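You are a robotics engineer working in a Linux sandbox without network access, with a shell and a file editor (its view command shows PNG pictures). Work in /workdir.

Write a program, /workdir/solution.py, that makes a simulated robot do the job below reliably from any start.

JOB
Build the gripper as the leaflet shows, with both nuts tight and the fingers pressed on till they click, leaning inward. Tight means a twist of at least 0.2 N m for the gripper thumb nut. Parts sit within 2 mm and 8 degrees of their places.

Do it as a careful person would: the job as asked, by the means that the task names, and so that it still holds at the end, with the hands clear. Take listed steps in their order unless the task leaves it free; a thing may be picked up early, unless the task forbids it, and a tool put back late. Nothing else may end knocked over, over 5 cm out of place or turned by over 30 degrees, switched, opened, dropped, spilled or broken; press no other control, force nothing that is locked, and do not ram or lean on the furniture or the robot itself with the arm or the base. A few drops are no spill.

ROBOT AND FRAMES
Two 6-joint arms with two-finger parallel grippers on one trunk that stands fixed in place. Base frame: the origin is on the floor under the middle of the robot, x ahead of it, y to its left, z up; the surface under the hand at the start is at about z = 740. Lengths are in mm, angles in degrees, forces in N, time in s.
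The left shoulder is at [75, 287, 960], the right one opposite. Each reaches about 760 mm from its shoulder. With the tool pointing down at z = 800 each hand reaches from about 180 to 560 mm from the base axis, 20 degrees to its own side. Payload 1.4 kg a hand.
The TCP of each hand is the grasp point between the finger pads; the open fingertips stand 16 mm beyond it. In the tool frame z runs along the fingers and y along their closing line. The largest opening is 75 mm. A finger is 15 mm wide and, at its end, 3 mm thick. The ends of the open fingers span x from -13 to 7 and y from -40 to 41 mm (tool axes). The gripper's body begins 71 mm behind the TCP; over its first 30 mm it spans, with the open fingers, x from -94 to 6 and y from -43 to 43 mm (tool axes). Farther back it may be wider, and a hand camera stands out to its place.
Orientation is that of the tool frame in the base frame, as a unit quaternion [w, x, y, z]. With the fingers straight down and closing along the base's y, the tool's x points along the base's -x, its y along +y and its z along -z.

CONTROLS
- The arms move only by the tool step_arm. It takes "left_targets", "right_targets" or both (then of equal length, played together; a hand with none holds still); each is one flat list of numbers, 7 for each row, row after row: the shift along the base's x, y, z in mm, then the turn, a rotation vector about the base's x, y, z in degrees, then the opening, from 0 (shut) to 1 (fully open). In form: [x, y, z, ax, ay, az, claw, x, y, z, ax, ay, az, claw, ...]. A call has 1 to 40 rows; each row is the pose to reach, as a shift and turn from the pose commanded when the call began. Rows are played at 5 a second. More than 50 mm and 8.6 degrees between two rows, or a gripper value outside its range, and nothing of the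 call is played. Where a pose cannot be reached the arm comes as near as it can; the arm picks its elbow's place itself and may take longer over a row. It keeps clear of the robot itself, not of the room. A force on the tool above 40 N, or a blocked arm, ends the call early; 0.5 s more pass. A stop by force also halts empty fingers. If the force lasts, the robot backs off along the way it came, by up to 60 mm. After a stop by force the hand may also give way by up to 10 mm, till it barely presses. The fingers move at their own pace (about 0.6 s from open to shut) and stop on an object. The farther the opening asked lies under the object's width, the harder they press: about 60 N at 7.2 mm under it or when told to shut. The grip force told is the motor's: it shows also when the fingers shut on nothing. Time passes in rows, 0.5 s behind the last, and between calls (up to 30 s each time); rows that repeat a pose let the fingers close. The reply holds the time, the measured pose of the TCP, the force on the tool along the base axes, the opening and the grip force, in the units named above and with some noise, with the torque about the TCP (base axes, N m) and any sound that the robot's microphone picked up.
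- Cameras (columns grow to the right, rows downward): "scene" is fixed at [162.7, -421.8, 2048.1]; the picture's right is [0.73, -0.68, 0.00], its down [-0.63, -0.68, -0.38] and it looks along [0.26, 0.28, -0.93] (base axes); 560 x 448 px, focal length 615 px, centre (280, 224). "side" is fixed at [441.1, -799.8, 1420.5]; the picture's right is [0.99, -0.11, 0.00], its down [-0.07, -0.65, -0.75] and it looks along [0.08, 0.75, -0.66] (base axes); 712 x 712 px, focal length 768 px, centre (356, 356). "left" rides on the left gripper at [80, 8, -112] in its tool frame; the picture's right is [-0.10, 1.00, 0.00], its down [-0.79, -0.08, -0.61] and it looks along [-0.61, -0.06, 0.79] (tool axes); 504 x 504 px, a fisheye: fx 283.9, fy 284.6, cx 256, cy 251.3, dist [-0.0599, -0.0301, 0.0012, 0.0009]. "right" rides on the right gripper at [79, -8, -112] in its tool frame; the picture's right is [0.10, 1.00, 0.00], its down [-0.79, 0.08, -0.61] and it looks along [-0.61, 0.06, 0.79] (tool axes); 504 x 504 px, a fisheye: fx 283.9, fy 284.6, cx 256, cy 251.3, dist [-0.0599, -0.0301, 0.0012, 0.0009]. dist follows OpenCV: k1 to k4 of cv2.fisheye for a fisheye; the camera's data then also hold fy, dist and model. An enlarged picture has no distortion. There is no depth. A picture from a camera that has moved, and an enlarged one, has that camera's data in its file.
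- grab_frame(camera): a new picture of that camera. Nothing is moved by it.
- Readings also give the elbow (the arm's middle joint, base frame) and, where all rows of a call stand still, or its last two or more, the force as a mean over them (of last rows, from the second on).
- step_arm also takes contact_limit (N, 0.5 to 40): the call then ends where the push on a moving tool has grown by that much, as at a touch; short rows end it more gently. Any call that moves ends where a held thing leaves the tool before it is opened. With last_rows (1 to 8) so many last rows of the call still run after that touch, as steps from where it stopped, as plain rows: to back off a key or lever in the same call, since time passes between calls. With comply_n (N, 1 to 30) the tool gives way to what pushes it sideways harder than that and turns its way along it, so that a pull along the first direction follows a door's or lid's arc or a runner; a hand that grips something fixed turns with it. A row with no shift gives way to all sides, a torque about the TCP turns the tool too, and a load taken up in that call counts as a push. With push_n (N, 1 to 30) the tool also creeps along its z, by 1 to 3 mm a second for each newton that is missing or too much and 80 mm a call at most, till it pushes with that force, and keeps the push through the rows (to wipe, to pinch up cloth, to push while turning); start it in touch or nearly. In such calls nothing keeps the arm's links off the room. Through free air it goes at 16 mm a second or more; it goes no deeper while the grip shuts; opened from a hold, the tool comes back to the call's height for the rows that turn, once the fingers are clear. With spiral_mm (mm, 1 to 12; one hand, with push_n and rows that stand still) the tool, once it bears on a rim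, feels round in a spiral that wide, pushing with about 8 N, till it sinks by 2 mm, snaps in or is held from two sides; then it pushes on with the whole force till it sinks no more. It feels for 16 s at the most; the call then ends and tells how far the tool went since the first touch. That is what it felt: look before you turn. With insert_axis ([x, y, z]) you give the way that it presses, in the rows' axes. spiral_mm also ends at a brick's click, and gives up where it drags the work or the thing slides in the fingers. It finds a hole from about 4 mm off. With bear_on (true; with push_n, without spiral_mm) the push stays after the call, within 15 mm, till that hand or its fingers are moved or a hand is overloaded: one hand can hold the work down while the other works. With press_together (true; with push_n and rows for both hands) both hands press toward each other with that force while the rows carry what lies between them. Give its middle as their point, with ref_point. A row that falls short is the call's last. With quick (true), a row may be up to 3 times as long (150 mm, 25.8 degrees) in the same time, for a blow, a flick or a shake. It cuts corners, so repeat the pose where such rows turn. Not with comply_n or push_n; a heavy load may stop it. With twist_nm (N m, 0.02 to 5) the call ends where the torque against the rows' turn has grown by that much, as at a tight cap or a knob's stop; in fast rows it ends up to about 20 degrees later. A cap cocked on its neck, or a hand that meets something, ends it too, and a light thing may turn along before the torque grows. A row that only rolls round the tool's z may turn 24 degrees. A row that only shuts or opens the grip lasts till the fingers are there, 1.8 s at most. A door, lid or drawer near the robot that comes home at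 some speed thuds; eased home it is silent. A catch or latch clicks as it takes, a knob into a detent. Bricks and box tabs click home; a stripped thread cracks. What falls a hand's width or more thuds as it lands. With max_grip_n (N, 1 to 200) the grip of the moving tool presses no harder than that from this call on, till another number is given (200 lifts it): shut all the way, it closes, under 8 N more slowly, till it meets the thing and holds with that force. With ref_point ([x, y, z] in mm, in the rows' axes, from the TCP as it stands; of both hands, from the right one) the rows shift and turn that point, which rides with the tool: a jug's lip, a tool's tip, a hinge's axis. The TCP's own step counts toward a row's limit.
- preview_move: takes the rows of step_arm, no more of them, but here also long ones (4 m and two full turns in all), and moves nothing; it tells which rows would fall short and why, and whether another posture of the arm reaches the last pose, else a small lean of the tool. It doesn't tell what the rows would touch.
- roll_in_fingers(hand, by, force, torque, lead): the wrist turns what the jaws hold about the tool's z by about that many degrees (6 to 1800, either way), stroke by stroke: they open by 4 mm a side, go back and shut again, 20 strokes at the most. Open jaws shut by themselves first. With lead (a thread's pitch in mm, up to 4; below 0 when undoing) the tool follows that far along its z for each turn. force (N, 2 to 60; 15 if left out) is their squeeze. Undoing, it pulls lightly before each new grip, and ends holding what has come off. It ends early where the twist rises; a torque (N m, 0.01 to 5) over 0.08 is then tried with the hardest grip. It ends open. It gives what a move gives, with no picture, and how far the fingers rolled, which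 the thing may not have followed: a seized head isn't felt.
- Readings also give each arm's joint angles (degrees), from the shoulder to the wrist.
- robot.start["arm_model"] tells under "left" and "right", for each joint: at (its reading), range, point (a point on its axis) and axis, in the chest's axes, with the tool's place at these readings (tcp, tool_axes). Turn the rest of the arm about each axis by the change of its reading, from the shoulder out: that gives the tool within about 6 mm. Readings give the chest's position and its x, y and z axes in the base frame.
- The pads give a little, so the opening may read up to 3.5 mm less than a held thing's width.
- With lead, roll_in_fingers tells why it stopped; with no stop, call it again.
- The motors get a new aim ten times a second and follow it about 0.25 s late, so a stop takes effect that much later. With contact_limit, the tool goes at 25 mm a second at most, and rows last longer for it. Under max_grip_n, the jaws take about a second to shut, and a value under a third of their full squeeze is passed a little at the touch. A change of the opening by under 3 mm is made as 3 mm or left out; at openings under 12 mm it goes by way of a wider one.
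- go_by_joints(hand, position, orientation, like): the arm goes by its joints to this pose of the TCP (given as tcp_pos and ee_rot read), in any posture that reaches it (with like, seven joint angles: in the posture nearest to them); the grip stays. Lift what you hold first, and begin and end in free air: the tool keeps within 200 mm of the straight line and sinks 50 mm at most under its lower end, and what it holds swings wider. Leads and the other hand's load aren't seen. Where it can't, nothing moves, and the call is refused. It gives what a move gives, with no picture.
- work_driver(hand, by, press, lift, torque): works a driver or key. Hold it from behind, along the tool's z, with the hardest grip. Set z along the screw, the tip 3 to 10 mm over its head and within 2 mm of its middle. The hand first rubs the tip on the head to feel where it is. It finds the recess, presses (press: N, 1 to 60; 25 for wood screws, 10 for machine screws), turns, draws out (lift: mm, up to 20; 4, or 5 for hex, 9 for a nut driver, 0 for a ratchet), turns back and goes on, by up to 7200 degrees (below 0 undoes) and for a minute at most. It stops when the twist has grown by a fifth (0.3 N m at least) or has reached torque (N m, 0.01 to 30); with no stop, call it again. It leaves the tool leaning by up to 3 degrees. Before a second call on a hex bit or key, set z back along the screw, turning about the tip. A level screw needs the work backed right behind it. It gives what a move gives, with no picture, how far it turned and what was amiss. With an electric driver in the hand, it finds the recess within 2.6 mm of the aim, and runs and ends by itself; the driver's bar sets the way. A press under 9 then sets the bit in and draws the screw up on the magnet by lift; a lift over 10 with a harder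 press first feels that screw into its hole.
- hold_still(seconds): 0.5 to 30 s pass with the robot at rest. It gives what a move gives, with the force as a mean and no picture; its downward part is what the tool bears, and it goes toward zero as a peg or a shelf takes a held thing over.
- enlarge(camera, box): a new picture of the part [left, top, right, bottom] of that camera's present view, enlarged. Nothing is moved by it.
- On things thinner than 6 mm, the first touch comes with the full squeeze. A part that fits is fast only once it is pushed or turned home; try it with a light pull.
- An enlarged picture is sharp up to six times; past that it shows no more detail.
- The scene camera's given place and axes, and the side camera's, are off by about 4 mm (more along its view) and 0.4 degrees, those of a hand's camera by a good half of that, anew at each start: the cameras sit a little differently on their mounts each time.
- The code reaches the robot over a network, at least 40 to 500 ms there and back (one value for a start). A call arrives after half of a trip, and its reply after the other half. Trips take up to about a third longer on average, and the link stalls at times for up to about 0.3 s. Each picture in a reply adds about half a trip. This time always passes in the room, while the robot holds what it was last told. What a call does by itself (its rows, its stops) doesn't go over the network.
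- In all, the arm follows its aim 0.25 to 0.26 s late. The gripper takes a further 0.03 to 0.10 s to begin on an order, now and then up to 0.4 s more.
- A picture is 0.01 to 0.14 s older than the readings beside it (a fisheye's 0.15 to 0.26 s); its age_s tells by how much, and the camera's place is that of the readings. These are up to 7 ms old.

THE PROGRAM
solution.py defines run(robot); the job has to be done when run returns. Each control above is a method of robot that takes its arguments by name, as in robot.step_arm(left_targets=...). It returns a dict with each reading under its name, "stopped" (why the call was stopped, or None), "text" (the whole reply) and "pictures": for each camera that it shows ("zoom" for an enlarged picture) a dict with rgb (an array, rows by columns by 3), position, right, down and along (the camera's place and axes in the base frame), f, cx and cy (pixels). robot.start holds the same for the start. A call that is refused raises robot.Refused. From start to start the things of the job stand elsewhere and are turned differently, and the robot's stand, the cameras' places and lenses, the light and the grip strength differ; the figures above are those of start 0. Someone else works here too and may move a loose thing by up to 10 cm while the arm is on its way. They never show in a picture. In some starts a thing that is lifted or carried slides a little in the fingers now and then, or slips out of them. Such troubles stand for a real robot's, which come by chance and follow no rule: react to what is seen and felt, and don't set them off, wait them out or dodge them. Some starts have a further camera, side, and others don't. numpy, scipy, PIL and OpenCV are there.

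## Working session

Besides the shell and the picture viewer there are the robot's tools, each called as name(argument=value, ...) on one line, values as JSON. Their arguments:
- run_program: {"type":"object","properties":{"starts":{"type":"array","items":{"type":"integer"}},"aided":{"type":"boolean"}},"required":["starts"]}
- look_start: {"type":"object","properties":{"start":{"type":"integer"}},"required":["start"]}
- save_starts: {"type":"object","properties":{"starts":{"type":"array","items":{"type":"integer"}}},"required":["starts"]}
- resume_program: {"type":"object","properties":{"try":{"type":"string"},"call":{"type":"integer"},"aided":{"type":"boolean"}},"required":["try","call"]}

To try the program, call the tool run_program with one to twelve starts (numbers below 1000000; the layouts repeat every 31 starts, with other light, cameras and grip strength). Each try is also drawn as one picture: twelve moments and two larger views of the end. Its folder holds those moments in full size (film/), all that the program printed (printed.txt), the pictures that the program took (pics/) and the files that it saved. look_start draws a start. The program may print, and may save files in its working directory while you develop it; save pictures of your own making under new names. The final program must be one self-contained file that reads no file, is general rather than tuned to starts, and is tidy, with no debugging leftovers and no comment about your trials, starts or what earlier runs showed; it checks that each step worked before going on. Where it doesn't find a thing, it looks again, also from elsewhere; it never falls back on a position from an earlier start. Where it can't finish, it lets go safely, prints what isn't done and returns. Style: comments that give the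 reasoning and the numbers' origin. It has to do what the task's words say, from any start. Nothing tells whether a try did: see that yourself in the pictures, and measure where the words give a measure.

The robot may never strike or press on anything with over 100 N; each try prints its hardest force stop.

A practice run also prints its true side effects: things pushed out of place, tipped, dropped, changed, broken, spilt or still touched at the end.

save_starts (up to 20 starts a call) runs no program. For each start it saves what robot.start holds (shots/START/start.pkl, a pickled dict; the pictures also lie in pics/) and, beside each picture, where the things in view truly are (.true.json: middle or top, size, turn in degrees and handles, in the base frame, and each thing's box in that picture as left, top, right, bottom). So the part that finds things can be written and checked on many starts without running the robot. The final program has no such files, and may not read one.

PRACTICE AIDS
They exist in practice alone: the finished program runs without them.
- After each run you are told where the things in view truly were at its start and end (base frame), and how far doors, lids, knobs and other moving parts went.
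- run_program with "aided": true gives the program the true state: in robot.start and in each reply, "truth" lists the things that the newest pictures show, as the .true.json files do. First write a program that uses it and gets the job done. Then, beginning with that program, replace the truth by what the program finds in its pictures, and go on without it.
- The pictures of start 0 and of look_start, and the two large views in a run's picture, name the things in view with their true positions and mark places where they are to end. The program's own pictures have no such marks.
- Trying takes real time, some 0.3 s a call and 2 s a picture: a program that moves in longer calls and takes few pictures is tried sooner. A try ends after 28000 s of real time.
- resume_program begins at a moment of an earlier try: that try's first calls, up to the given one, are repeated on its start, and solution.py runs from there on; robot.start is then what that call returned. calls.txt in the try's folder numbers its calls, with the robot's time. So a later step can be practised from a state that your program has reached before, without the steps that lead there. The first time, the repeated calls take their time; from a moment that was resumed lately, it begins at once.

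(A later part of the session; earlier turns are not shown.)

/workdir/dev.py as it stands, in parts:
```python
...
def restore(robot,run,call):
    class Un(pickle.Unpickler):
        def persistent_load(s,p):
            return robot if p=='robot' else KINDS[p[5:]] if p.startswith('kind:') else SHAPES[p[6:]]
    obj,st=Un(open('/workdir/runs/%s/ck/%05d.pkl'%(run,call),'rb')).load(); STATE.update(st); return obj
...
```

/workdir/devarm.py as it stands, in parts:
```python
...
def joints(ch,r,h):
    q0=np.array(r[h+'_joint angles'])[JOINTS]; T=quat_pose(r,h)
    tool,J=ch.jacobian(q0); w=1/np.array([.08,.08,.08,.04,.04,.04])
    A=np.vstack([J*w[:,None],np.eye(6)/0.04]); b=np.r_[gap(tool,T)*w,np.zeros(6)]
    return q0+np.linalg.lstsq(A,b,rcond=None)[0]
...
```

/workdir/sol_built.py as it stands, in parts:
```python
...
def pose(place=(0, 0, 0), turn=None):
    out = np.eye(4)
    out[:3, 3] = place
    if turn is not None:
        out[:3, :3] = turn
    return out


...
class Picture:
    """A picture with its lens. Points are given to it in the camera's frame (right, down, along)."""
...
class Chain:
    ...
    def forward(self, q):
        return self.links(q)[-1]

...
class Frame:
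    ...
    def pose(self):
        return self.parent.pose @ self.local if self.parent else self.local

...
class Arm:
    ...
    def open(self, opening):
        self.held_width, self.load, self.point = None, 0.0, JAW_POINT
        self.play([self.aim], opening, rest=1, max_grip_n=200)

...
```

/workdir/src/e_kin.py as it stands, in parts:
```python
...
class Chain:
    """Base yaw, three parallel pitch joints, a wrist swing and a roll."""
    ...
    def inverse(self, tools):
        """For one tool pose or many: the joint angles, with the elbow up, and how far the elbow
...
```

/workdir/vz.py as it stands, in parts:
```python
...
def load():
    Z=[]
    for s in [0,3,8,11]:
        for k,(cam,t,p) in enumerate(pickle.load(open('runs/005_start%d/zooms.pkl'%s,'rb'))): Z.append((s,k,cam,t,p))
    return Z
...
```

```bash
cd /workdir; cat src/e_kin.py; python - <<'E'
import sys; sys.path.insert(0,'/workdir')
import os; os.chdir('/tmp')
from dev import *
import pickle
for s in range(0,12):
    st=pickle.load(open('/workdir/shots/%d/start.pkl'%s,'rb'))
    for hand in ('left','right'):
        ch=Chain(st,hand); lens=Picture(st['pictures'][hand])
        w,x,y,z=st[hand+'_ee_rot']; told=pose(st[hand+'_tcp_pos'],Rotation.from_quat([x,y,z,w]).as_matrix())
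        m1=inv(ch.tool)@lens.told; m2=inv(told)@lens.told
        print(s,hand,'tool-vs-reading',gap(ch.tool,told),'mount',m1[:3,3],m2[:3,3],'q',ch.inverse(ch.tool)[0]-ch.at)
E
```

```text
from d_parts import *
# ---------------------------------------------------------------------------------------------
# The arm's kinematics as its motors read it, from robot.start["arm_model"]
# ---------------------------------------------------------------------------------------------
JOINTS = [0, 1, 3, 4, 5, 6]      # the third of the seven listed joints is fixed


class Chain:
    """Base yaw, three parallel pitch joints, a wrist swing and a roll."""

    def __init__(self, start, hand):
        model = start["arm_model"][hand]
        chest = np.array(start["chest position"], float).round()
        self.at = np.array(model["at"], float)[JOINTS]
        self.limits = np.array(model["range"], float)[JOINTS]
        self.points = np.array(model["point"], float)[JOINTS] + chest
        self.axes = unit(np.array(model["axis"], float)[JOINTS])
        turn = Rotation.from_matrix(np.array(model["tool_axes"]).T).as_matrix()
        self.tool = pose(model["tcp"] + chest, turn)
        self.shoulder = np.r_[self.points[0, :2], self.points[1, 2]]
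        self.wrist = self.points[5] + self.axes[5] * (self.axes[5] @ (self.points[4] - self.points[5]))

    def links(self, q, flaws=np.zeros((7, 6))):
        """The poses of the six links (on their joints, with the base's axes at the start) and of
        the tool. flaws displaces each of them."""
        motion, out = np.eye(4), []
        for j in range(6):
            turn = rot(flaws[j, 3:]) @ rot(self.axes[j] * (q[j] - self.at[j]))
            out.append(motion @ pose(self.points[j] + flaws[j, :3]))
            motion = out[-1] @ pose(-turn @ self.points[j], turn)
        return out + [motion @ self.tool @ displaced(flaws[6])]

    def forward(self, q):
        return self.links(q)[-1]

    def jacobian(self, links, at):
        """How the frame at moves, in its own axes, for each degree of a joint."""
        back = inv(at)
        return np.stack([carried(back @ link)[:, 3:] @ axis
                         for link, axis in zip(links, self.axes)], 1)

    def inverse(self, tools):
        """For one tool pose or many: the joint angles, with the elbow up, and how far the elbow
        is bent (0 where the pose is out of reach)."""
        up, pitch, swing, roll = self.axes[[0, 1, 4, 5]]
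        motion = tools @ inv(self.tool)
        wrist = motion[..., :3, :3] @ self.wrist + motion[..., :3, 3] - self.shoulder
        ahead = np.cross(pitch, Z)
        heading = np.arctan2(wrist[..., 1], wrist[..., 0])
        ahead_now = np.stack([np.cos(heading), np.sin(heading), 0 * heading], -1)
        roll_now = motion[..., :3, :3] @ roll
        aside = np.sum(roll_now * np.cross(Z, ahead_now), -1)
        swung = (np.arcsin(np.clip(aside, -1, 1)) - np.arcsin(roll @ pitch)) \
            * np.sign(np.cross(swing, roll) @ pitch)

        # In the arm's plane, points are complex numbers and a pitch is a factor of length 1.
        def in_plane(v, ahead=ahead):
            return np.sum(v * ahead, -1) - 1j * v[..., 2]

        upper, elbow, lower = (in_plane(p - self.shoulder) for p in self.points[1:4])
        pitched = in_plane(roll_now, ahead_now) / in_plane(roll)
        pitched = pitched / np.maximum(np.abs(pitched), 1e-9)
        span = in_plane(wrist, ahead_now) - pitched * in_plane(self.wrist - self.points[3]) - upper
        a, b = elbow - upper, lower - elbow
        bend = np.arccos(np.clip((np.abs(span) ** 2 - abs(a) ** 2 - abs(b) ** 2)
                                 / (2 * abs(a * b)), -1, 1))
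        at_elbow = bend - np.angle(b / a)
        at_shoulder = np.angle(span / (a + b * np.exp(1j * at_elbow)))
        swing_now = pitched * in_plane(swing)
        swing_now = swing_now.real[..., None] * ahead_now - swing_now.imag[..., None] * Z
        rolled = motion[..., :3, :3] @ swing
        changes = [(heading - np.arctan2(ahead[1], ahead[0])) * up[2], at_shoulder, at_elbow,
                   np.angle(pitched) - at_shoulder - at_elbow, swung,
                   np.arctan2(np.sum(np.cross(swing_now, rolled) * roll_now, -1),
                              np.sum(swing_now * rolled, -1))]
        middle = self.limits.mean(1)
        return wrap(self.at + np.degrees(np.stack(changes, -1)) - middle) + middle, np.degrees(bend)


0 left tool-vs-reading [-0.2   0.2  -0.2   0.04  0.01 -0.02] mount [  79.41    8.03 -111.01] [  79.23    7.87 -111.19] q [-0.01  0.   -0.    0.   -0.   -0.01]
0 right tool-vs-reading [ 0.    0.2  -0.3  -0.02 -0.08  0.07] mount [  78.83   -7.2  -111.61] [  78.69   -7.34 -112.01] q [ 0. -0.  0. -0.  0.  0.]
1 left tool-vs-reading [ 0.    0.    0.    0.06  0.05 -0.03] mount [  79.48    7.97 -110.44] [  79.59    8.04 -110.36] q [ 0.    0.   -0.    0.    0.    0.01]
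1 right tool-vs-reading [ 0.    0.1   0.   -0.01 -0.02  0.02] mount [  80.07   -6.67 -111.65] [  80.02   -6.76 -111.68] q [ 0.01 -0.    0.   -0.   -0.    0.01]
2 left tool-vs-reading [-0.3   0.    0.3  -0.06 -0.09  0.08] mount [  79.86    7.95 -110.47] [  79.37    7.94 -110.31] q [-0. -0.  0. -0.  0. -0.]
2 right tool-vs-reading [ 0.1   0.3  -0.1  -0.01  0.02 -0.05] mount [  80.49   -7.99 -111.62] [  80.62   -8.36 -111.69] q [-0.01 -0.    0.   -0.   -0.   -0.01]
3 left tool-vs-reading [-0.2   0.   -0.1   0.09 -0.01  0.04] mount [  79.87    7.97 -110.76] [  79.64    8.19 -110.87] q [-0.  0. -0.  0. -0. -0.]
3 right tool-vs-reading [ 0.    0.    0.1  -0.07 -0.04  0.06] mount [  80.45   -8.18 -111.84] [  80.37   -8.24 -111.79] q [ 0. -0.  0. -0.  0.  0.]
4 left tool-vs-reading [ 0.   -0.1   0.1  -0.08  0.01  0.04] mount [  79.21    7.61 -111.23] [  79.22    7.61 -111.13] q [-0. -0.  0. -0. -0. -0.]
4 right tool-vs-reading [ 0.1  -0.3   0.    0.01 -0.01 -0.03] mount [  78.91   -7.59 -111.85] [  78.99   -7.32 -111.87] q [-0. -0.  0. -0. -0. -0.]
5 left tool-vs-reading [-0.4   0.1  -0.1   0.03 -0.06  0.05] mount [  79.66    8.19 -110.68] [  79.14    8.2  -110.87] q [-0. -0.  0. -0.  0. -0.]
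5 right tool-vs-reading [ 0.1   0.2  -0.1   0.03  0.03  0.12] mount [  80.02   -6.86 -111.59] [  80.2    -6.84 -111.64] q [ 0.01  0.   -0.    0.   -0.    0.01]
6 left tool-vs-reading [-0.1   0.2   0.1   0.02  0.04 -0.01] mount [  79.58    8.06 -110.88] [  79.56    7.87 -110.73] q [ 0. -0.  0. -0.  0.  0.]
6 right tool-vs-reading [ 0.    0.    0.   -0.05 -0.01  0.04] mount [  79.95   -7.06 -111.63] [  79.93   -7.11 -111.64] q [-0.01  0.   -0.    0.   -0.   -0.01]
7 left tool-vs-reading [-0.1  -0.1   0.    0.02  0.07  0.02] mount [  79.8     7.51 -110.75] [  79.83    7.68 -110.65] q [ 0.  0. -0.  0.  0. -0.]
7 right tool-vs-reading [ 0.2   0.1  -0.1   0.03  0.07 -0.04] mount [  79.08   -8.67 -111.55] [  79.4    -8.76 -111.56] q [ 0.01  0.   -0.    0.    0.    0.01]
8 left tool-vs-reading [-0.2   0.    0.1   0.02 -0.01  0.06] mount [  79.61    7.98 -111.  ] [  79.38    8.1  -110.91] q [-0.01 -0.    0.   -0.   -0.   -0.  ]
8 right tool-vs-reading [0.3  0.1  0.   0.03 0.03 0.01] mount [  79.88   -6.73 -111.78] [  80.24   -6.75 -111.74] q [ 0.  0. -0.  0.  0.  0.]
9 left tool-vs-reading [-0.2  -0.1   0.   -0.05 -0.09  0.01] mount [  79.35    7.87 -111.07] [  78.98    7.87 -111.2 ] q [ 0.  0. -0.  0.  0.  0.]
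9 right tool-vs-reading [ 0.2  -0.1   0.   -0.   -0.02 -0.02] mount [  80.32   -7.49 -111.57] [  80.47   -7.42 -111.61] q [-0. -0.  0. -0.  0. -0.]
10 left tool-vs-reading [-0.1   0.1  -0.1   0.01 -0.06 -0.01] mount [  79.49    7.7  -110.98] [  79.28    7.6  -111.16] q [-0. -0.  0. -0. -0. -0.]
10 right tool-vs-reading [ 0.2   0.1  -0.1   0.07 -0.05 -0.01] mount [  78.82   -7.15 -111.84] [  78.92   -7.11 -112.01] q [ 0.01  0.   -0.    0.   -0.    0.01]
11 left tool-vs-reading [ 0.1  -0.1   0.1  -0.02 -0.01  0.03] mount [  79.48    7.4  -110.76] [  79.57    7.51 -110.67] q [ 0.01  0.   -0.    0.    0.    0.  ]
11 right tool-vs-reading [0.1  0.   0.1  0.01 0.02 0.01] mount [  78.61   -7.86 -111.38] [  78.75   -7.83 -111.25] q [-0.01  0.   -0.    0.   -0.   -0.  ]
```

```bash
cd /workdir; python - <<'E'
import sys; sys.path.insert(0,'/workdir')
import os; os.chdir('/tmp')
from dev import *
import pickle
for run,ck in (('037_start1041',762),('037_start1017',None),('037_start1022',None)):
    ck=ck or int(sorted(os.listdir('/workdir/runs/%s/ck'%run))[10][:5])
    sc=restore(None,run,ck)
    J=np.loadtxt('/workdir/runs/%s/joints.txt'%run)
    for arm in sc.arms:
        rows=J[J[:,1]==arm.side]; ch=arm.chain; out=[]
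        for r in rows[::15]:
            q=r[3:9]; T=ch.forward(q)
            if abs(T[0,3]-320)<50 and abs(T[1,3])<90:
                q2=ch.inverse(T)[0]; out.append(np.r_[gap(T,ch.forward(q2)),q2-q])
        print(run,arm.hand,len(out),np.mean(out,0),np.std(out,0)[:3])
    print(sc.arms[1].chain.axes, sc.arms[1].chain.points)
E
ls runs/037_start1041/pics | head -5; ls runs/037_start1041/; head -c 900 runs/037_start1041/calls.txt
```

```text
037_start1041 left 25 [ 0.03  0.03  0.    0.    0.   -0.   -0.01 -0.   -0.    0.   -0.   -0.01] [0. 0. 0.]
037_start1041 right 54 [ 0.01 -0.01 -0.   -0.   -0.   -0.   -0.    0.    0.   -0.    0.    0.  ] [0. 0. 0.]
[[ 0.    0.    1.  ]
 [ 0.4   0.92  0.  ]
 [ 0.4   0.92  0.  ]
 [ 0.4   0.92  0.  ]
 [-0.92  0.4  -0.  ]
 [-0.   -0.01 -1.  ]] [[  60.  -300.   919.1]
 [  78.3 -308.   960. ]
 [ 103.4 -319.  1222.6]
 [ 334.1 -420.5 1231.6]
 [ 370.6 -436.6 1157.8]
 [ 334.4 -421.2 1122.3]]
037_start1017 left 26 [-0.01 -0.01 -0.   -0.   -0.    0.    0.    0.    0.   -0.   -0.    0.  ] [0. 0. 0.]
037_start1017 right 33 [ 0.03 -0.02  0.   -0.    0.   -0.   -0.01 -0.   -0.    0.   -0.   -0.01] [0. 0. 0.]
[[ 0.    0.    1.  ]
 [-0.3   0.96  0.  ]
 [-0.3   0.96  0.  ]
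 [-0.3   0.96  0.  ]
 [-0.96 -0.3  -0.01]
 [ 0.    0.01 -1.  ]] [[  60.  -300.   919.1]
 [  79.1 -294.1  960. ]
 [ 143.8 -274.  1215.2]
 [ 384.7 -199.4 1213.8]
 [ 422.8 -187.6 1140. ]
 [ 385.2 -199.  1104.5]]
037_start1022 left 28 [-0.01 -0.01  0.   -0.   -0.    0.    0.   -0.   -0.    0.    0.    0.  ] [0. 0. 0.]
037_start1022 right 62 [ 0.02 -0.01 -0.   -0.   -0.    0.   -0.    0.   -0.    0.   -0.   -0.01] [0. 0. 0.]
[[ 0.    0.    1.  ]
 [ 0.35  0.94  0.  ]
 [ 0.35  0.94  0.  ]
 [ 0.35  0.94  0.  ]
 [-0.94  0.35  0.01]
 [-0.01 -0.01 -1.  ]] [[  60.  -300.   919.1]
 [  78.8 -306.9  960. ]
 [ 106.2 -317.2 1222.4]
 [ 342.3 -405.  1236.2]
 [ 378.6 -418.5 1161.8]
 [ 341.1 -405.1 1126.9]]
000_left.json
000_left.png
000_right.json
000_right.png
000_scene.json
calls.txt
ck
film
film.png
joints.txt
log.txt
ov
pics
printed.txt
solution.py
1 0.1 s grab_frame
2 4.2 s step_arm
3 7.6 s step_arm
4 7.8 s grab_frame
5 8.1 s enlarge
6 8.4 s enlarge
7 8.7 s enlarge
8 8.9 s enlarge
9 9.1 s enlarge
10 9.3 s enlarge
11 9.5 s enlarge
12 9.7 s enlarge
13 9.9 s enlarge
14 10.1 s enlarge
15 10.3 s enlarge
16 12.5 s enlarge
17 13.7 s enlarge
18 15.6 s enlarge
19 17.9 s enlarge
20 19.6 s enlarge
21 22.2 s enlarge
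22 23.0 s enlarge
23 24.0 s enlarge
24 24.9 s enlarge
25 25.9 s enlarge
26 26.8 s enlarge
27 27.4 s enlarge
28 30.0 s enlarge
29 30.6 s enlarge
30 31.3 s enlarge
31 32.2 s enlarge
32 32.4 s enlarge
33 37.4 s step_arm
34 37.5 s grab_frame
35 40.9 s step_arm
36 41.0 s grab_frame
37 41.6 s enlarge
38 41.8 s enlarge
39 47.1 s step_arm
40 51.8 s step_arm
41 52.0 s grab_frame
42 55.3 s step_arm
43 55.4 s grab_frame
44 62.1 s step_arm
45 68.8 s step_arm
46 69.0 s enlarge
47 70.0 s step_arm
48 70.8 s step_arm
49 71.7 s step_arm
50 71.9 s 
```

```bash
cd /workdir && wc -l src/* && cat src/g_arm.py
```

```text
      0 src/__pycache__
    104 src/a_geom.py
    193 src/b_shape.py
    234 src/c_view.py
    101 src/d_parts.py
     79 src/e_kin.py
     86 src/f_belief.py
    388 src/g_arm.py
    104 src/h_grasp.py
     10 src/header.txt
    169 src/i_scene.py
    235 src/j_plan.py
    327 src/k_skill.py
    341 src/l_find.py
    498 src/m_job.py
   2869 totalwc: src/__pycache__: Is a directory
```

```bash
cd /workdir && cat src/e_kin.py && cat jump.py
```

```text
from d_parts import *
# ---------------------------------------------------------------------------------------------
# The arm's kinematics as its motors read it, from robot.start["arm_model"]
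# ---------------------------------------------------------------------------------------------
JOINTS = [0, 1, 3, 4, 5, 6]      # the third of the seven listed joints is fixed


class Chain:
    """Base yaw, three parallel pitch joints, a wrist swing and a roll."""

    def __init__(self, start, hand):
        model = start["arm_model"][hand]
        chest = np.array(start["chest position"], float).round()
        self.at = np.array(model["at"], float)[JOINTS]
        self.limits = np.array(model["range"], float)[JOINTS]
        self.points = np.array(model["point"], float)[JOINTS] + chest
        self.axes = unit(np.array(model["axis"], float)[JOINTS])
        turn = Rotation.from_matrix(np.array(model["tool_axes"]).T).as_matrix()
        self.tool = pose(model["tcp"] + chest, turn)
        self.shoulder = np.r_[self.points[0, :2], self.points[1, 2]]
        self.wrist = self.points[5] + self.axes[5] * (self.axes[5] @ (self.points[4] - self.points[5]))

    def links(self, q, flaws=np.zeros((7, 6))):
        """The poses of the six links (on their joints, with the base's axes at the start) and of
        the tool. flaws displaces each of them."""
        motion, out = np.eye(4), []
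        for j in range(6):
            turn = rot(flaws[j, 3:]) @ rot(self.axes[j] * (q[j] - self.at[j]))
            out.append(motion @ pose(self.points[j] + flaws[j, :3]))
            motion = out[-1] @ pose(-turn @ self.points[j], turn)
        return out + [motion @ self.tool @ displaced(flaws[6])]

    def forward(self, q):
        return self.links(q)[-1]

    def jacobian(self, links, at):
        """How the frame at moves, in its own axes, for each degree of a joint."""
        back = inv(at)
        return np.stack([carried(back @ link)[:, 3:] @ axis
                         for link, axis in zip(links, self.axes)], 1)

    def inverse(self, tools):
        """For one tool pose or many: the joint angles, with the elbow up, and how far the elbow
        is bent (0 where the pose is out of reach)."""
        up, pitch, swing, roll = self.axes[[0, 1, 4, 5]]
        motion = tools @ inv(self.tool)
        wrist = motion[..., :3, :3] @ self.wrist + motion[..., :3, 3] - self.shoulder
        ahead = np.cross(pitch, Z)
        heading = np.arctan2(wrist[..., 1], wrist[..., 0])
        ahead_now = np.stack([np.cos(heading), np.sin(heading), 0 * heading], -1)
        roll_now = motion[..., :3, :3] @ roll
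        aside = np.sum(roll_now * np.cross(Z, ahead_now), -1)
        swung = (np.arcsin(np.clip(aside, -1, 1)) - np.arcsin(roll @ pitch)) \
            * np.sign(np.cross(swing, roll) @ pitch)

        # In the arm's plane, points are complex numbers and a pitch is a factor of length 1.
        def in_plane(v, ahead=ahead):
            return np.sum(v * ahead, -1) - 1j * v[..., 2]

        upper, elbow, lower = (in_plane(p - self.shoulder) for p in self.points[1:4])
        pitched = in_plane(roll_now, ahead_now) / in_plane(roll)
        pitched = pitched / np.maximum(np.abs(pitched), 1e-9)
        span = in_plane(wrist, ahead_now) - pitched * in_plane(self.wrist - self.points[3]) - upper
        a, b = elbow - upper, lower - elbow
        bend = np.arccos(np.clip((np.abs(span) ** 2 - abs(a) ** 2 - abs(b) ** 2)
                                 / (2 * abs(a * b)), -1, 1))
        at_elbow = bend - np.angle(b / a)
        at_shoulder = np.angle(span / (a + b * np.exp(1j * at_elbow)))
        swing_now = pitched * in_plane(swing)
        swing_now = swing_now.real[..., None] * ahead_now - swing_now.imag[..., None] * Z
        rolled = motion[..., :3, :3] @ swing
        changes = [(heading - np.arctan2(ahead[1], ahead[0])) * up[2], at_shoulder, at_elbow,
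                   np.angle(pitched) - at_shoulder - at_elbow, swung,
                   np.arctan2(np.sum(np.cross(swing_now, rolled) * roll_now, -1),
                              np.sum(swing_now * rolled, -1))]
        middle = self.limits.mean(1)
        return wrap(self.at + np.degrees(np.stack(changes, -1)) - middle) + middle, np.degrees(bend)


import sys,re,numpy as np
np.set_printoptions(precision=2,suppress=True,linewidth=250,floatmode='fixed')
def vec(s): return np.array(list(map(float,s.split())))
for run in sys.argv[1:]:
    last={};pic=False;J={}
    for l in open('runs/%s/log.txt'%run):
        m=re.search(r' ([lr]) at \[(.*?)\] moved \[(.*?)\] aim\+ \[(.*?)\] lead \[(.*?)\] p (\S+)',l)
        if m:
            h=m[1];at=vec(m[2]);st=at-vec(m[3])[:3]
            if h in last and pic and abs(at[0]-320)<50 and abs(at[1])<90 and at[2]<900:
                J.setdefault((h,'pressed' if float(m[6])>5 else 'free'),[]).append(st-last[h])
            last[h]=at;pic=False
        elif re.search(r' m\d+ ',l): pic=True
    for k,v in sorted(J.items()): v=np.array(v); print(run,k,len(v),'median',np.median(v,0),'sd',1.48*np.median(np.abs(v-np.median(v,0)),0))
```

```bash
cd /workdir && cat src/g_arm.py && cat src/f_belief.py
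```

```text
from f_belief import *
# ---------------------------------------------------------------------------------------------
# An arm: where its tool truly is, and how to get it to a true pose in spite of soft joints
# ---------------------------------------------------------------------------------------------
class Trouble(Exception):
    """A step went wrong and has to be begun anew."""


class Slipped(Trouble):
    pass


class Stopped(Trouble):
    pass


def take_picture(robot, camera, box=None):
    if box is None:
        return Picture(robot.grab_frame(camera=camera)["pictures"][camera])
    return Picture(robot.enlarge(camera=camera, box=[float(round(v)) for v in box])["pictures"]["zoom"])


class Onlooker:
    """A camera that is fixed in the room."""

    def __init__(self, robot, name, belief):
        self.robot, self.name, self.lens = robot, name, Picture(robot.start["pictures"][name])
        self.camera = Frame(belief, None, self.lens.told, doubts(4, 4, 8, 0.4, 0.4, 0.4))

    def shoot(self, box=None):
        return take_picture(self.robot, self.name, box)

    def zoom(self, points):
        size = self.lens.size
        pixels = self.lens.project(apply(inv(self.camera.pose), points))
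        half = size / 2 * np.clip((np.ptp(pixels, axis=0) / size).max(), 1 / 6, 1)
        middle = np.clip((pixels.min(0) + pixels.max(0)) / 2, half, size - half)
        return self.shoot(np.r_[middle - half, middle + half])

    def tiles(self, points):
        """Pictures that together show these points with some 1.5 pixels to the mm."""
        ahead = apply(inv(self.camera.pose), points)
        pixels = self.lens.project(ahead)
        pixels = pixels[self.lens.shows(pixels, 0)]
        size = self.lens.size / np.clip(1.5 * np.median(ahead[:, 2]) / self.lens.focal[0], 1, 6)
        first = np.minimum(pixels.min(0), self.lens.size - size)
        last = np.maximum(pixels.max(0) - size, first)
        counts = np.ceil((last - first) / (0.94 * size)).astype(int) + 1
        corners = np.array(list(product(*map(np.linspace, first, last, counts))))
        return [self.shoot(np.r_[corner, corner + size]) for corner in corners
                if np.all((pixels >= corner) & (pixels <= corner + size), 1).any()]


WANDER = 0.04         # degrees: what the model of the flaws leaves unexplained in a joint
PLAY = 0.15           # degrees: the usual backlash to either side
# Friction holds a joint till its aim leads by a good deal more than these degrees, to either side;
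# then it jumps by some 0.4 degrees, which for the elbow is 3 mm at the tool.
STICKING = np.array([0.06, 0.65, 0.2, 0.22, 0.1, 0.18])
STRAIGHTEST = 22.0    # the least that the elbow is to read; it is straight at 14 degrees
ROW_MM, ROW_DEGREES = 30.0, 7.0      # well within what a row may take
# The robot keeps its hands off its stand. As preview_move tells, that acts like a block that ends
# at this x and z, and like these balls round the hand: x, y, z in the tool frame, and radius.
STAND_X, STAND_Z = 174.0, 857.0
PARK_RADIUS = 230.0
JAW_POINT = np.array([PAD_X, 0, JAW_END])
HAND_BALLS = np.array([[-44, 0, -80, 58], [0, 0, 0, 28], [85, 0, -120, 10], [-44, 0, -165, 23]])


class Arm:
    def __init__(self, robot, hand, belief):
        self.robot, self.hand, self.belief = robot, hand, belief
        self.chain = Chain(robot.start, hand)
        self.side = 1 if hand == "left" else -1
        # The flaws, sized from camera views in many postures: each link is off by a millimetre or
        # two, each joint's zero by some degrees, and each joint sags under load and has backlash.
        links = [block_diag(doubts(1.3, 1.3, 1.3), doubts(0.3, 0.3, 0.3) + 3 ** 2 * np.outer(a, a))
                 for a in self.chain.axes]
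        self.span = belief.add(block_diag(*links, doubts(1, 1, 1, 0.3, 0.3, 0.3),
                                          doubts(0.01, 0.1, 0.1, 0.4, 0.4, 0.4), doubts(*[PLAY] * 6)))
        self.wander = belief.add(doubts(*[WANDER] * 6))
        self.lens = Picture(robot.start["pictures"][hand])
        self.mount = inv(self.chain.tool) @ self.lens.told
        self.camera = Frame(belief, self, self.mount, doubts(2.5, 2.5, 4, 0.3, 0.3, 0.3))
        self.is_calibrated = False
        self.q, self.aim = self.chain.at.copy(), self.chain.at.copy()
        self.slack = np.zeros(6)      # where each joint lies in its backlash, from -1 to 1
        self.width = self.opening = min(robot.start[hand + "_width"], MOST_OPENING)
        self.wound = np.zeros(6)      # where each joint's aim lies within STICKING
        self.pressed, self.free, self.deepest = 0.0, self.lead, np.inf
        self.held_width, self.load, self.point = None, 0.0, JAW_POINT
        self.is_adrift = False        # after a stop the robot's aim is known only roughly
        self.shyness = 20.0           # mm kept from the stand: the readings are off by that much
        self.reply, self.heard = robot.start, []
        self.set_park(0.0)

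    def set_park(self, aside):
        """It waits over the mat, with the hand so many mm to the outside of its shoulder."""
        turn = rot(Z * self.side * np.degrees(np.arcsin(aside / PARK_RADIUS)))
        self.parked = pose(self.chain.shoulder * [1, 1, 0] + turn @ [PARK_RADIUS, 0, 990], turn @ rot(Y * 180))

    # ----- where the tool truly is

    def torques(self, q):
        """Gravity's torque on each joint in N m, from a rough guess of the links' masses in kg."""
        links = self.chain.links(q)
        at = [link[:3, 3] / 1000 for link in links]
        masses = [(1, (at[1] + at[2]) / 2, 1.5), (2, (at[2] + at[3]) / 2, 1.0), (3, at[4], 0.5),
                  (4, at[5], 0.4), (5, apply(links[6], [-44, 0, -90]) / 1000, 0.8), (5, at[6], self.load)]
        moments = np.array([sum(kg * (where - at[j]) for last, where, kg in masses if last >= j)
                            for j in range(6)])
        axes = np.array([link[:3, :3] @ axis for link, axis in zip(links, self.chain.axes)])
        return np.sum(np.cross(moments, -9.81 * Z) * axes, 1)

    def links(self, q):
        flaws = self.belief.mean[self.span].reshape(9, 6)
        extra = flaws[7] * self.torques(q) + flaws[8] * self.slack + self.belief.mean[self.wander]
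        return self.chain.links(q + extra, flaws[:7])

    @property
    def pose(self):
        return self.links(self.q)[-1]

    def rates(self, at):
        links, back = self.links(self.q), inv(at)
        joints = self.chain.jacobian(links, at)
        out = np.zeros((6, len(self.belief.mean)))
        out[:, self.span] = np.hstack([carried(back @ link) for link in links]
                                      + [joints * self.torques(self.q), joints * self.slack])
        out[:, self.wander] = joints
        return out

    @property
    def offsets(self):
        """By how many degrees the joints truly stand beyond their readings."""
        return self.chain.inverse(self.pose)[0] - self.q

    def joints_for(self, tool):
        """The readings at which the tool is truly at that pose, or as near as the arm gets."""
        q = self.chain.inverse(tool)[0] - self.offsets
        low, high = (self.chain.limits + [1.5, -1.5]).T
        low[2] = STRAIGHTEST
        q, is_free = np.clip(q, low, high), np.ones(6, bool)
        for _ in range(6):
            links = self.links(q)
            rates = self.chain.jacobian(links, links[-1]) * is_free
            miss = gap(np.eye(4), inv(links[-1]) @ tool)
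            wanted = q + np.linalg.solve(rates.T @ rates + 0.001 * np.eye(6), rates.T @ miss)
            q = np.clip(wanted, low, high)
            is_free &= q == wanted
        return q

    def strain(self, tools, offsets=None):
        """A cost for tool poses near the stand or the end of a joint or of the reach; inf beyond."""
        q, bend = self.chain.inverse(tools)
        offsets = self.offsets if offsets is None else offsets
        q, bend = q - offsets, np.minimum(bend, bend - offsets[2])
        room = np.minimum(q - self.chain.limits[:, 0], self.chain.limits[:, 1] - q).min(-1)
        balls = tools[..., ::2, :3] @ HAND_BALLS[:, :3].T + tools[..., ::2, 3:] - [[STAND_X], [STAND_Z]]
        spare = (np.linalg.norm(np.maximum(balls, 0), axis=-2) - HAND_BALLS[:, 3]).min(-1) - self.shyness
        cost = (np.maximum(34 - bend, 0) + np.maximum(14 - room, 0) + np.maximum(20 - spare, 0)) / 3
        # Folded up tighter than 135 degrees, the hand nears the arm's own base.
        # A hand with its wrist takes up some 105 mm to all sides of its TCP.
        apart = np.linalg.norm(tools[..., :2, 3] - self.other.parked[:2, 3], axis=-1)
        return np.where((bend > 16) & (bend < 135) & (room > 5) & (spare > 0) & (apart > 230), cost, np.inf)

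    def take_joints(self, q):
        change = q - self.q
        self.q = q
        self.slack = np.clip(self.slack - change / PLAY, -1, 1)
        kept = np.exp(-np.abs(change) / 6 - norm(change) / 30)
        self.belief.fade(self.wander, kept, doubts(*WANDER * np.sqrt(1 - kept ** 2)))

    def read(self, reply):
        """The joint angles come rounded to 0.1 degree; the TCP's reading makes them finer."""
        self.reply, self.width = reply, reply[self.hand + "_width"]
        self.heard += [line for line in reply["text"].splitlines() if line.startswith("heard")]
        w, x, y, z = reply[self.hand + "_ee_rot"]
        told = pose(reply[self.hand + "_tcp_pos"], Rotation.from_quat([x, y, z, w]).as_matrix())
        q = np.array(reply[self.hand + "_joint angles"], float)[JOINTS]
        links = self.chain.links(q)
        weights = 1 / np.array([0.08, 0.08, 0.08, 0.05, 0.05, 0.05])
        rates = self.chain.jacobian(links, links[-1]) * weights[:, None]
        miss = gap(np.eye(4), inv(links[-1]) @ told) * weights
        self.take_joints(q + np.linalg.solve(rates.T @ rates + np.eye(6) / 0.04 ** 2, rates.T @ miss))

    @property
    def force(self):
        return np.array(self.reply[self.hand + "_wrist_force"])

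    @property
    def twist(self):
        """The torque on the tool about the upright."""
        return self.reply[self.hand + "_wrist_torque"][2]

    def shoot(self, box=None):
        picture = take_picture(self.robot, self.hand, box)
        q, bend = self.chain.inverse(picture.told @ inv(self.mount))
        if bend > 20:
            self.take_joints(q)
        return picture

    def zoom(self, points):
        """A picture that is filled by these points of the room. From row 345 down the camera sees
        only its own hand, and near its rim the lens gives no enlargement."""
        size = self.lens.size
        pixels = np.clip(self.lens.project(apply(inv(self.camera.pose), points)), 60, (size[0] - 60, 345))
        half = np.clip(np.ptp(pixels, axis=0).max() / 2 + 14, 42, 190)
        middle = np.clip((pixels.min(0) + pixels.max(0)) / 2, half + 40, size - half - 40)
        return self.shoot(np.r_[middle - half, middle + half])

    # ----- moving

    def play(self, aims, opening=None, pace=1.0, rest=0, **options):
        """Leads the joints' aim through these, in rows as long as pace allows, and rests some rows."""
        if opening is not None:
            self.opening = float(np.clip(opening, 0, MOST_OPENING))
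        path = [self.aim]
        for aim in aims:
            start = path[-1]
            tools = [self.chain.forward(start + (aim - start) * s) for s in (0, 0.25, 0.5, 0.75, 1)]
            longest = max(max(norm(g[:3]) / ROW_MM, norm(g[3:]) / ROW_DEGREES)
                          for g in map(gap, tools, tools[1:]))
            count = max(1, int(np.ceil(4 * longest / pace)))
            path += [start + (aim - start) * (k + 1) / count for k in range(count)]
        path = path[1:] + path[-1:] * rest
        if pace > 1:
            options["quick"] = True
        for first in range(0, len(path), 40):
            rows, origin = path[first:first + 40], self.chain.forward(self.aim)
            for change in np.diff([self.aim, *rows], axis=0):
                self.wound = np.clip(self.wound + change, -STICKING, STICKING)
            targets = [float(v) for q in rows
                       for v in (*gap(origin, self.chain.forward(q)), self.opening / MOST_OPENING)]
            self.read(self.robot.step_arm(**{self.hand + "_targets": targets}, **options))
            is_short = "out of reach" in self.reply["text"]
            self.aim = rows[-1]
            if self.reply["stopped"] or is_short:
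                self.aim, self.wound, self.is_adrift = self.q.copy(), np.zeros(6), True
            self.pressed, self.free, self.deepest = 0.0, self.lead, np.inf
            # The pads give by up to 3.5 mm.
            if self.held_width and self.width < max(self.held_width - 5, self.held_width / 4):
                raise Slipped("it slipped out of the fingers")
            if self.reply["stopped"]:
                raise Stopped(f"the {self.hand} arm was stopped: {self.reply['stopped']}")
            if is_short:
                self.shyness += 10
                raise Trouble(f"the {self.hand} arm doesn't reach there")

    def renew_aim(self):
        """go_by_joints takes a pose of the room, so after it the robot's aim is known again."""
        aim = self.aim if self.load else self.q
        tool = self.chain.forward(aim)
        x, y, z, w = Rotation.from_matrix(tool[:3, :3]).as_quat().tolist()
        try:
            self.read(self.robot.go_by_joints(hand=self.hand, position=tool[:3, 3].tolist(),
                                              orientation=[w, x, y, z], like=np.insert(aim, 2, 0).tolist()))
        except self.robot.Refused:
            return
        self.aim, self.is_adrift = aim, bool(self.reply["stopped"])

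    def follow(self, tools, **options):
        """Moves the aim as the tool would have to move, which keeps the lead that the joints'
        friction takes up."""
        self.play([self.aim + self.joints_for(tool) - self.q for tool in tools], **options)

    def glide(self, tool, **options):
        """To a true pose along a straight line."""
        start = self.pose
        way = gap(start, tool)
        count = int(np.ceil(max(norm(way[:3]) / 12, norm(way[3:]) / 5, 1)))
        self.follow([moved(start, way * (k + 1) / count) for k in range(count)], **options)

    @property
    def pitch_axis(self):
        return self.links(self.q)[1][:3, :3] @ self.chain.axes[1]

    def miss(self, tool, way=Z):
        """What is left to a pose, at the jaws' ends or the held thing's foot: how far down against
        that way, and the rest. Turns under 0.3 degrees are let be: the wrist sticks that much."""
        miss = gap(self.pose @ pose(self.point), tool @ pose(self.point))
        left = -miss[2] / way[2]
        return left, np.r_[miss[:3] + left * way, miss[3:] - np.clip(miss[3:], -0.3, 0.3)]

    @property
    def height(self):
        return apply(self.chain.forward(self.q), self.point)[2]

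    def nudge(self, tool, down, way=Z, give=0.0, gain=0.6):
        """One short step of the aim: so far down, and aside toward that pose. The elbow has the
        roughest jumps, so it gets to its last angle early and then rests, for which the tool's
        pitch may give by so many degrees.

        Force readings drown in the joints' friction, so a touch is told by the aim running ahead:
        pressed counts by how many mm (0.3 to 1.3 N each) since the tool last went down freely."""
        left, aside = self.miss(tool, way)
        links, axis = self.links(self.q), np.r_[way, 0, 0, 0]
        to_joints = np.linalg.inv(self.chain.jacobian(links, pose(apply(links[-1], self.point))))
        step = to_joints @ (aside * np.repeat([gain, min(gain, 0.4)], 3) - down * axis)
        if give:
            pitching = to_joints[:, 3:] @ self.pitch_axis
            whole = to_joints[2] @ (aside - left * axis)
            spared = abs(pitching[2]) * give * (0.4 if left > 8 else 1)
            elbow = (whole - np.clip(whole, -spared, spared)) * np.clip(abs(down) / max(left - 8, 1), 0.4, 0.9)
            elbow = np.clip(elbow, np.clip(STRAIGHTEST + 2 - self.q[2], -2.5, 0), 2.5)
            step += pitching * np.clip((elbow - step[2]) / pitching[2], -3, 3)
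        pressed, free, deepest = self.pressed, self.free, min(self.deepest, self.height)
        # A joint that is to turn back first has to be led across its sticking.
        self.play([self.aim + step + (np.abs(step) > 0.03) * (np.sign(step) * STICKING - self.wound)])
        pressed += down - 2 * max(deepest - self.height, 0)
        if pressed > 0:
            self.pressed, self.free, self.deepest = pressed, free, min(deepest, self.height)

    @property
    def gain(self):
        """A tool that bears on something doesn't follow sideways, and would jump once it is freed."""
        return 0.6 * np.clip(1.5 - self.pressed / 6, 0, 1)

    def approach(self, tool, height, within, way=Z, give=1.0):
        """Down through free air to that height over a pose, steering by the readings. It keeps
        higher while it is off."""
        idle = 0
        for _ in range(30):
            left, aside = self.miss(tool, way)
            left, turn = left - height, np.cross(aside[3:], self.pitch_axis)
            off = max(norm(aside[:3]), 0.7 * norm(turn))
            if left < 1.0 and off < within + 0.3 * max(idle - 2, 0):
                return
            if self.pressed > 18 or idle > 10:
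                break
            down = np.clip(min(0.6 * left + 0.6, left - 0.5 * (off - within)), 0, 8 if self.pressed < 6 else 2.5)
            # A joint that sticks needs more and more.
            self.nudge(tool, down, way, give, max(self.gain, 0.3) + 0.15 * min(idle, 3))
            idle += left < 1.0
        self.ease()
        raise Trouble(f"something is in the {self.hand} hand's way")

    def lower(self, tool, patience, step=1.5, play=0.0, way=Z, give=1.0):
        """Goes down to a pose in short steps, or till the tool is pressed on something by patience
        mm, and tells if it is. It doesn't steer against misses smaller than play."""
        while self.pressed < patience:
            left, aside = self.miss(tool, way)
            if left < 0.5:
                return False
            gain = self.gain * max(0.0, 1 - play / max(norm(aside[:3]), 1e-9))
            self.nudge(tool, min(step, max(1.5, 0.5 * left)), way, give, gain)
        return True

    def wiggle(self):
        """Rubs a tool that bears on something to and fro in all directions, wider and wider, so that
        it may find an opening. Friction takes up much of each stroke. Tells how far it sank."""
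        tool, height = self.pose, self.height
        ends = [rot(Z * 205 * k) @ X * reach for k, reach in enumerate((0, *np.linspace(3, 10, 9), 0))]
        shifts = np.vstack([np.linspace(a, b, 5)[1:] for a, b in zip(ends, ends[1:])])
        twists = 1.5 * np.sin(np.linspace(0, 6 * np.pi, len(shifts)))
        self.follow([shifted(turned(tool, Z * twist, tool[:3, 3]), shift) for shift, twist in zip(shifts, twists)])
        return height - self.height

    def back_off(self, tool, height):
        """Up till it is that high over a pose."""
        for _ in range(4):
            left = self.miss(tool)[0]
            if left < height:
                self.nudge(shifted(tool, Z * (height + 2)), left - height - 2, give=1)

    def ease(self):
        """Takes back the push that has built up."""
        if self.pressed:
            self.relax(self.free)

    @property
    def lead(self):
        return self.aim - self.q, self.wound

    def relax(self, lead):
        """Gives the joints' aim a lead over their readings that it had before."""
        self.play([self.q + lead[0]])
        self.wound, self.free = lead[1], lead

    def open(self, opening):
        self.held_width, self.load, self.point = None, 0.0, JAW_POINT
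        self.play([self.aim], opening, rest=1, max_grip_n=200)

    def shut(self, force):
        self.play([self.aim], 0, rest=2, max_grip_n=force)

    def settle(self):
        """Unwinds the joints, so that a jolt doesn't make one jump."""
        self.play([self.aim - 1.5 * self.wound])
from e_kin import *
# ---------------------------------------------------------------------------------------------
# What is known only roughly (the arms' flaws, the cameras' mounts, the things' places) is held in
# one extended Kalman filter, so that every picture improves all that it bears on.
# ---------------------------------------------------------------------------------------------
class Belief:
    def __init__(self):
        self.mean, self.cov = np.zeros(0), np.zeros((0, 0))

    def add(self, doubt):
        """Makes room for more unknowns and tells where they are."""
        first = len(self.mean)
        self.mean, self.cov = np.r_[self.mean, np.zeros(len(doubt))], block_diag(self.cov, doubt)
        return slice(first, len(self.mean))

    def fade(self, span, kept, doubt):
        """Some unknowns have drifted: a share of their values is kept, and doubt is added."""
        kept = np.broadcast_to(kept, len(doubt))
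        self.mean[span] *= kept
        self.cov[span] *= kept[:, None]
        self.cov[:, span] *= kept
        self.cov[span, span] += doubt

    def replace(self, span, rates, doubt):
        """Some unknowns give way to new ones, which depend on all the old ones by these rates."""
        shared = rates @ self.cov
        self.cov[span], self.cov[:, span] = shared, shared.T
        self.cov[span, span] = shared @ rates.T + doubt
        self.mean[span] = 0

    def learn(self, relation, noise, fit):
        """Takes in a fit. relation() gives the expected pose in the camera's frame and its rates."""
        before = self.mean.copy()
        for _ in range(3):
            where, rates = relation()
            doubt = rates @ self.cov @ rates.T + noise
            gain = self.cov @ np.linalg.solve(doubt, rates).T
            miss = gap(np.eye(4), inv(where) @ fit.where)
            self.mean = before + gain @ (miss + rates @ (self.mean - before))
        left = np.linalg.inv(np.linalg.inv(doubt) + fit.information)
        self.cov = self.cov - gain @ (doubt - left) @ gain.T
        self.cov = (self.cov + self.cov.T) / 2


class Frame:
    """A pose that rides with a parent (None: the room) and is known within some doubt."""

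    def __init__(self, belief, parent, local, doubt):
        self.belief, self.span = belief, belief.add(doubt)
        self.parent, self.nominal = parent, local

    def put(self, parent, local, doubt):
        self.parent, self.nominal = parent, local
        self.belief.fade(self.span, 0.0, doubt)

    def hand_over(self, parent, place, kept, doubt):
        """It now lies at that place of the room and rides with another parent. kept maps its old
        error against that parent to the new one, and doubt is added, both in the room's axes."""
        axes = carried(pose(turn=place[:3, :3]))
        rates = self.rates(place) - (parent.rates(place) if parent else 0)
        self.belief.replace(self.span, axes.T @ kept @ axes @ rates, axes.T @ doubt @ axes)
        self.parent, self.nominal = parent, inv(parent.pose) @ place if parent else place

    def in_own_axes(self, doubt, about):
        """A doubt that is given in the room's axes, with its turns about a point of the room."""
        rates = carried(inv(self.pose) @ pose(about))
        return rates @ doubt @ rates.T

    def blur(self, doubt):
        self.belief.fade(self.span, 1.0, doubt)

    @property
    def local(self):
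        return self.nominal @ displaced(self.belief.mean[self.span])

    @property
    def pose(self):
        return self.parent.pose @ self.local if self.parent else self.local

    def rates(self, at):
        """How a frame that rides with this one, and now lies at that pose, moves with the unknowns."""
        out = self.parent.rates(at) if self.parent else np.zeros((6, len(self.belief.mean)))
        out[:, self.span] += carried(inv(at) @ self.pose)
        return out
```

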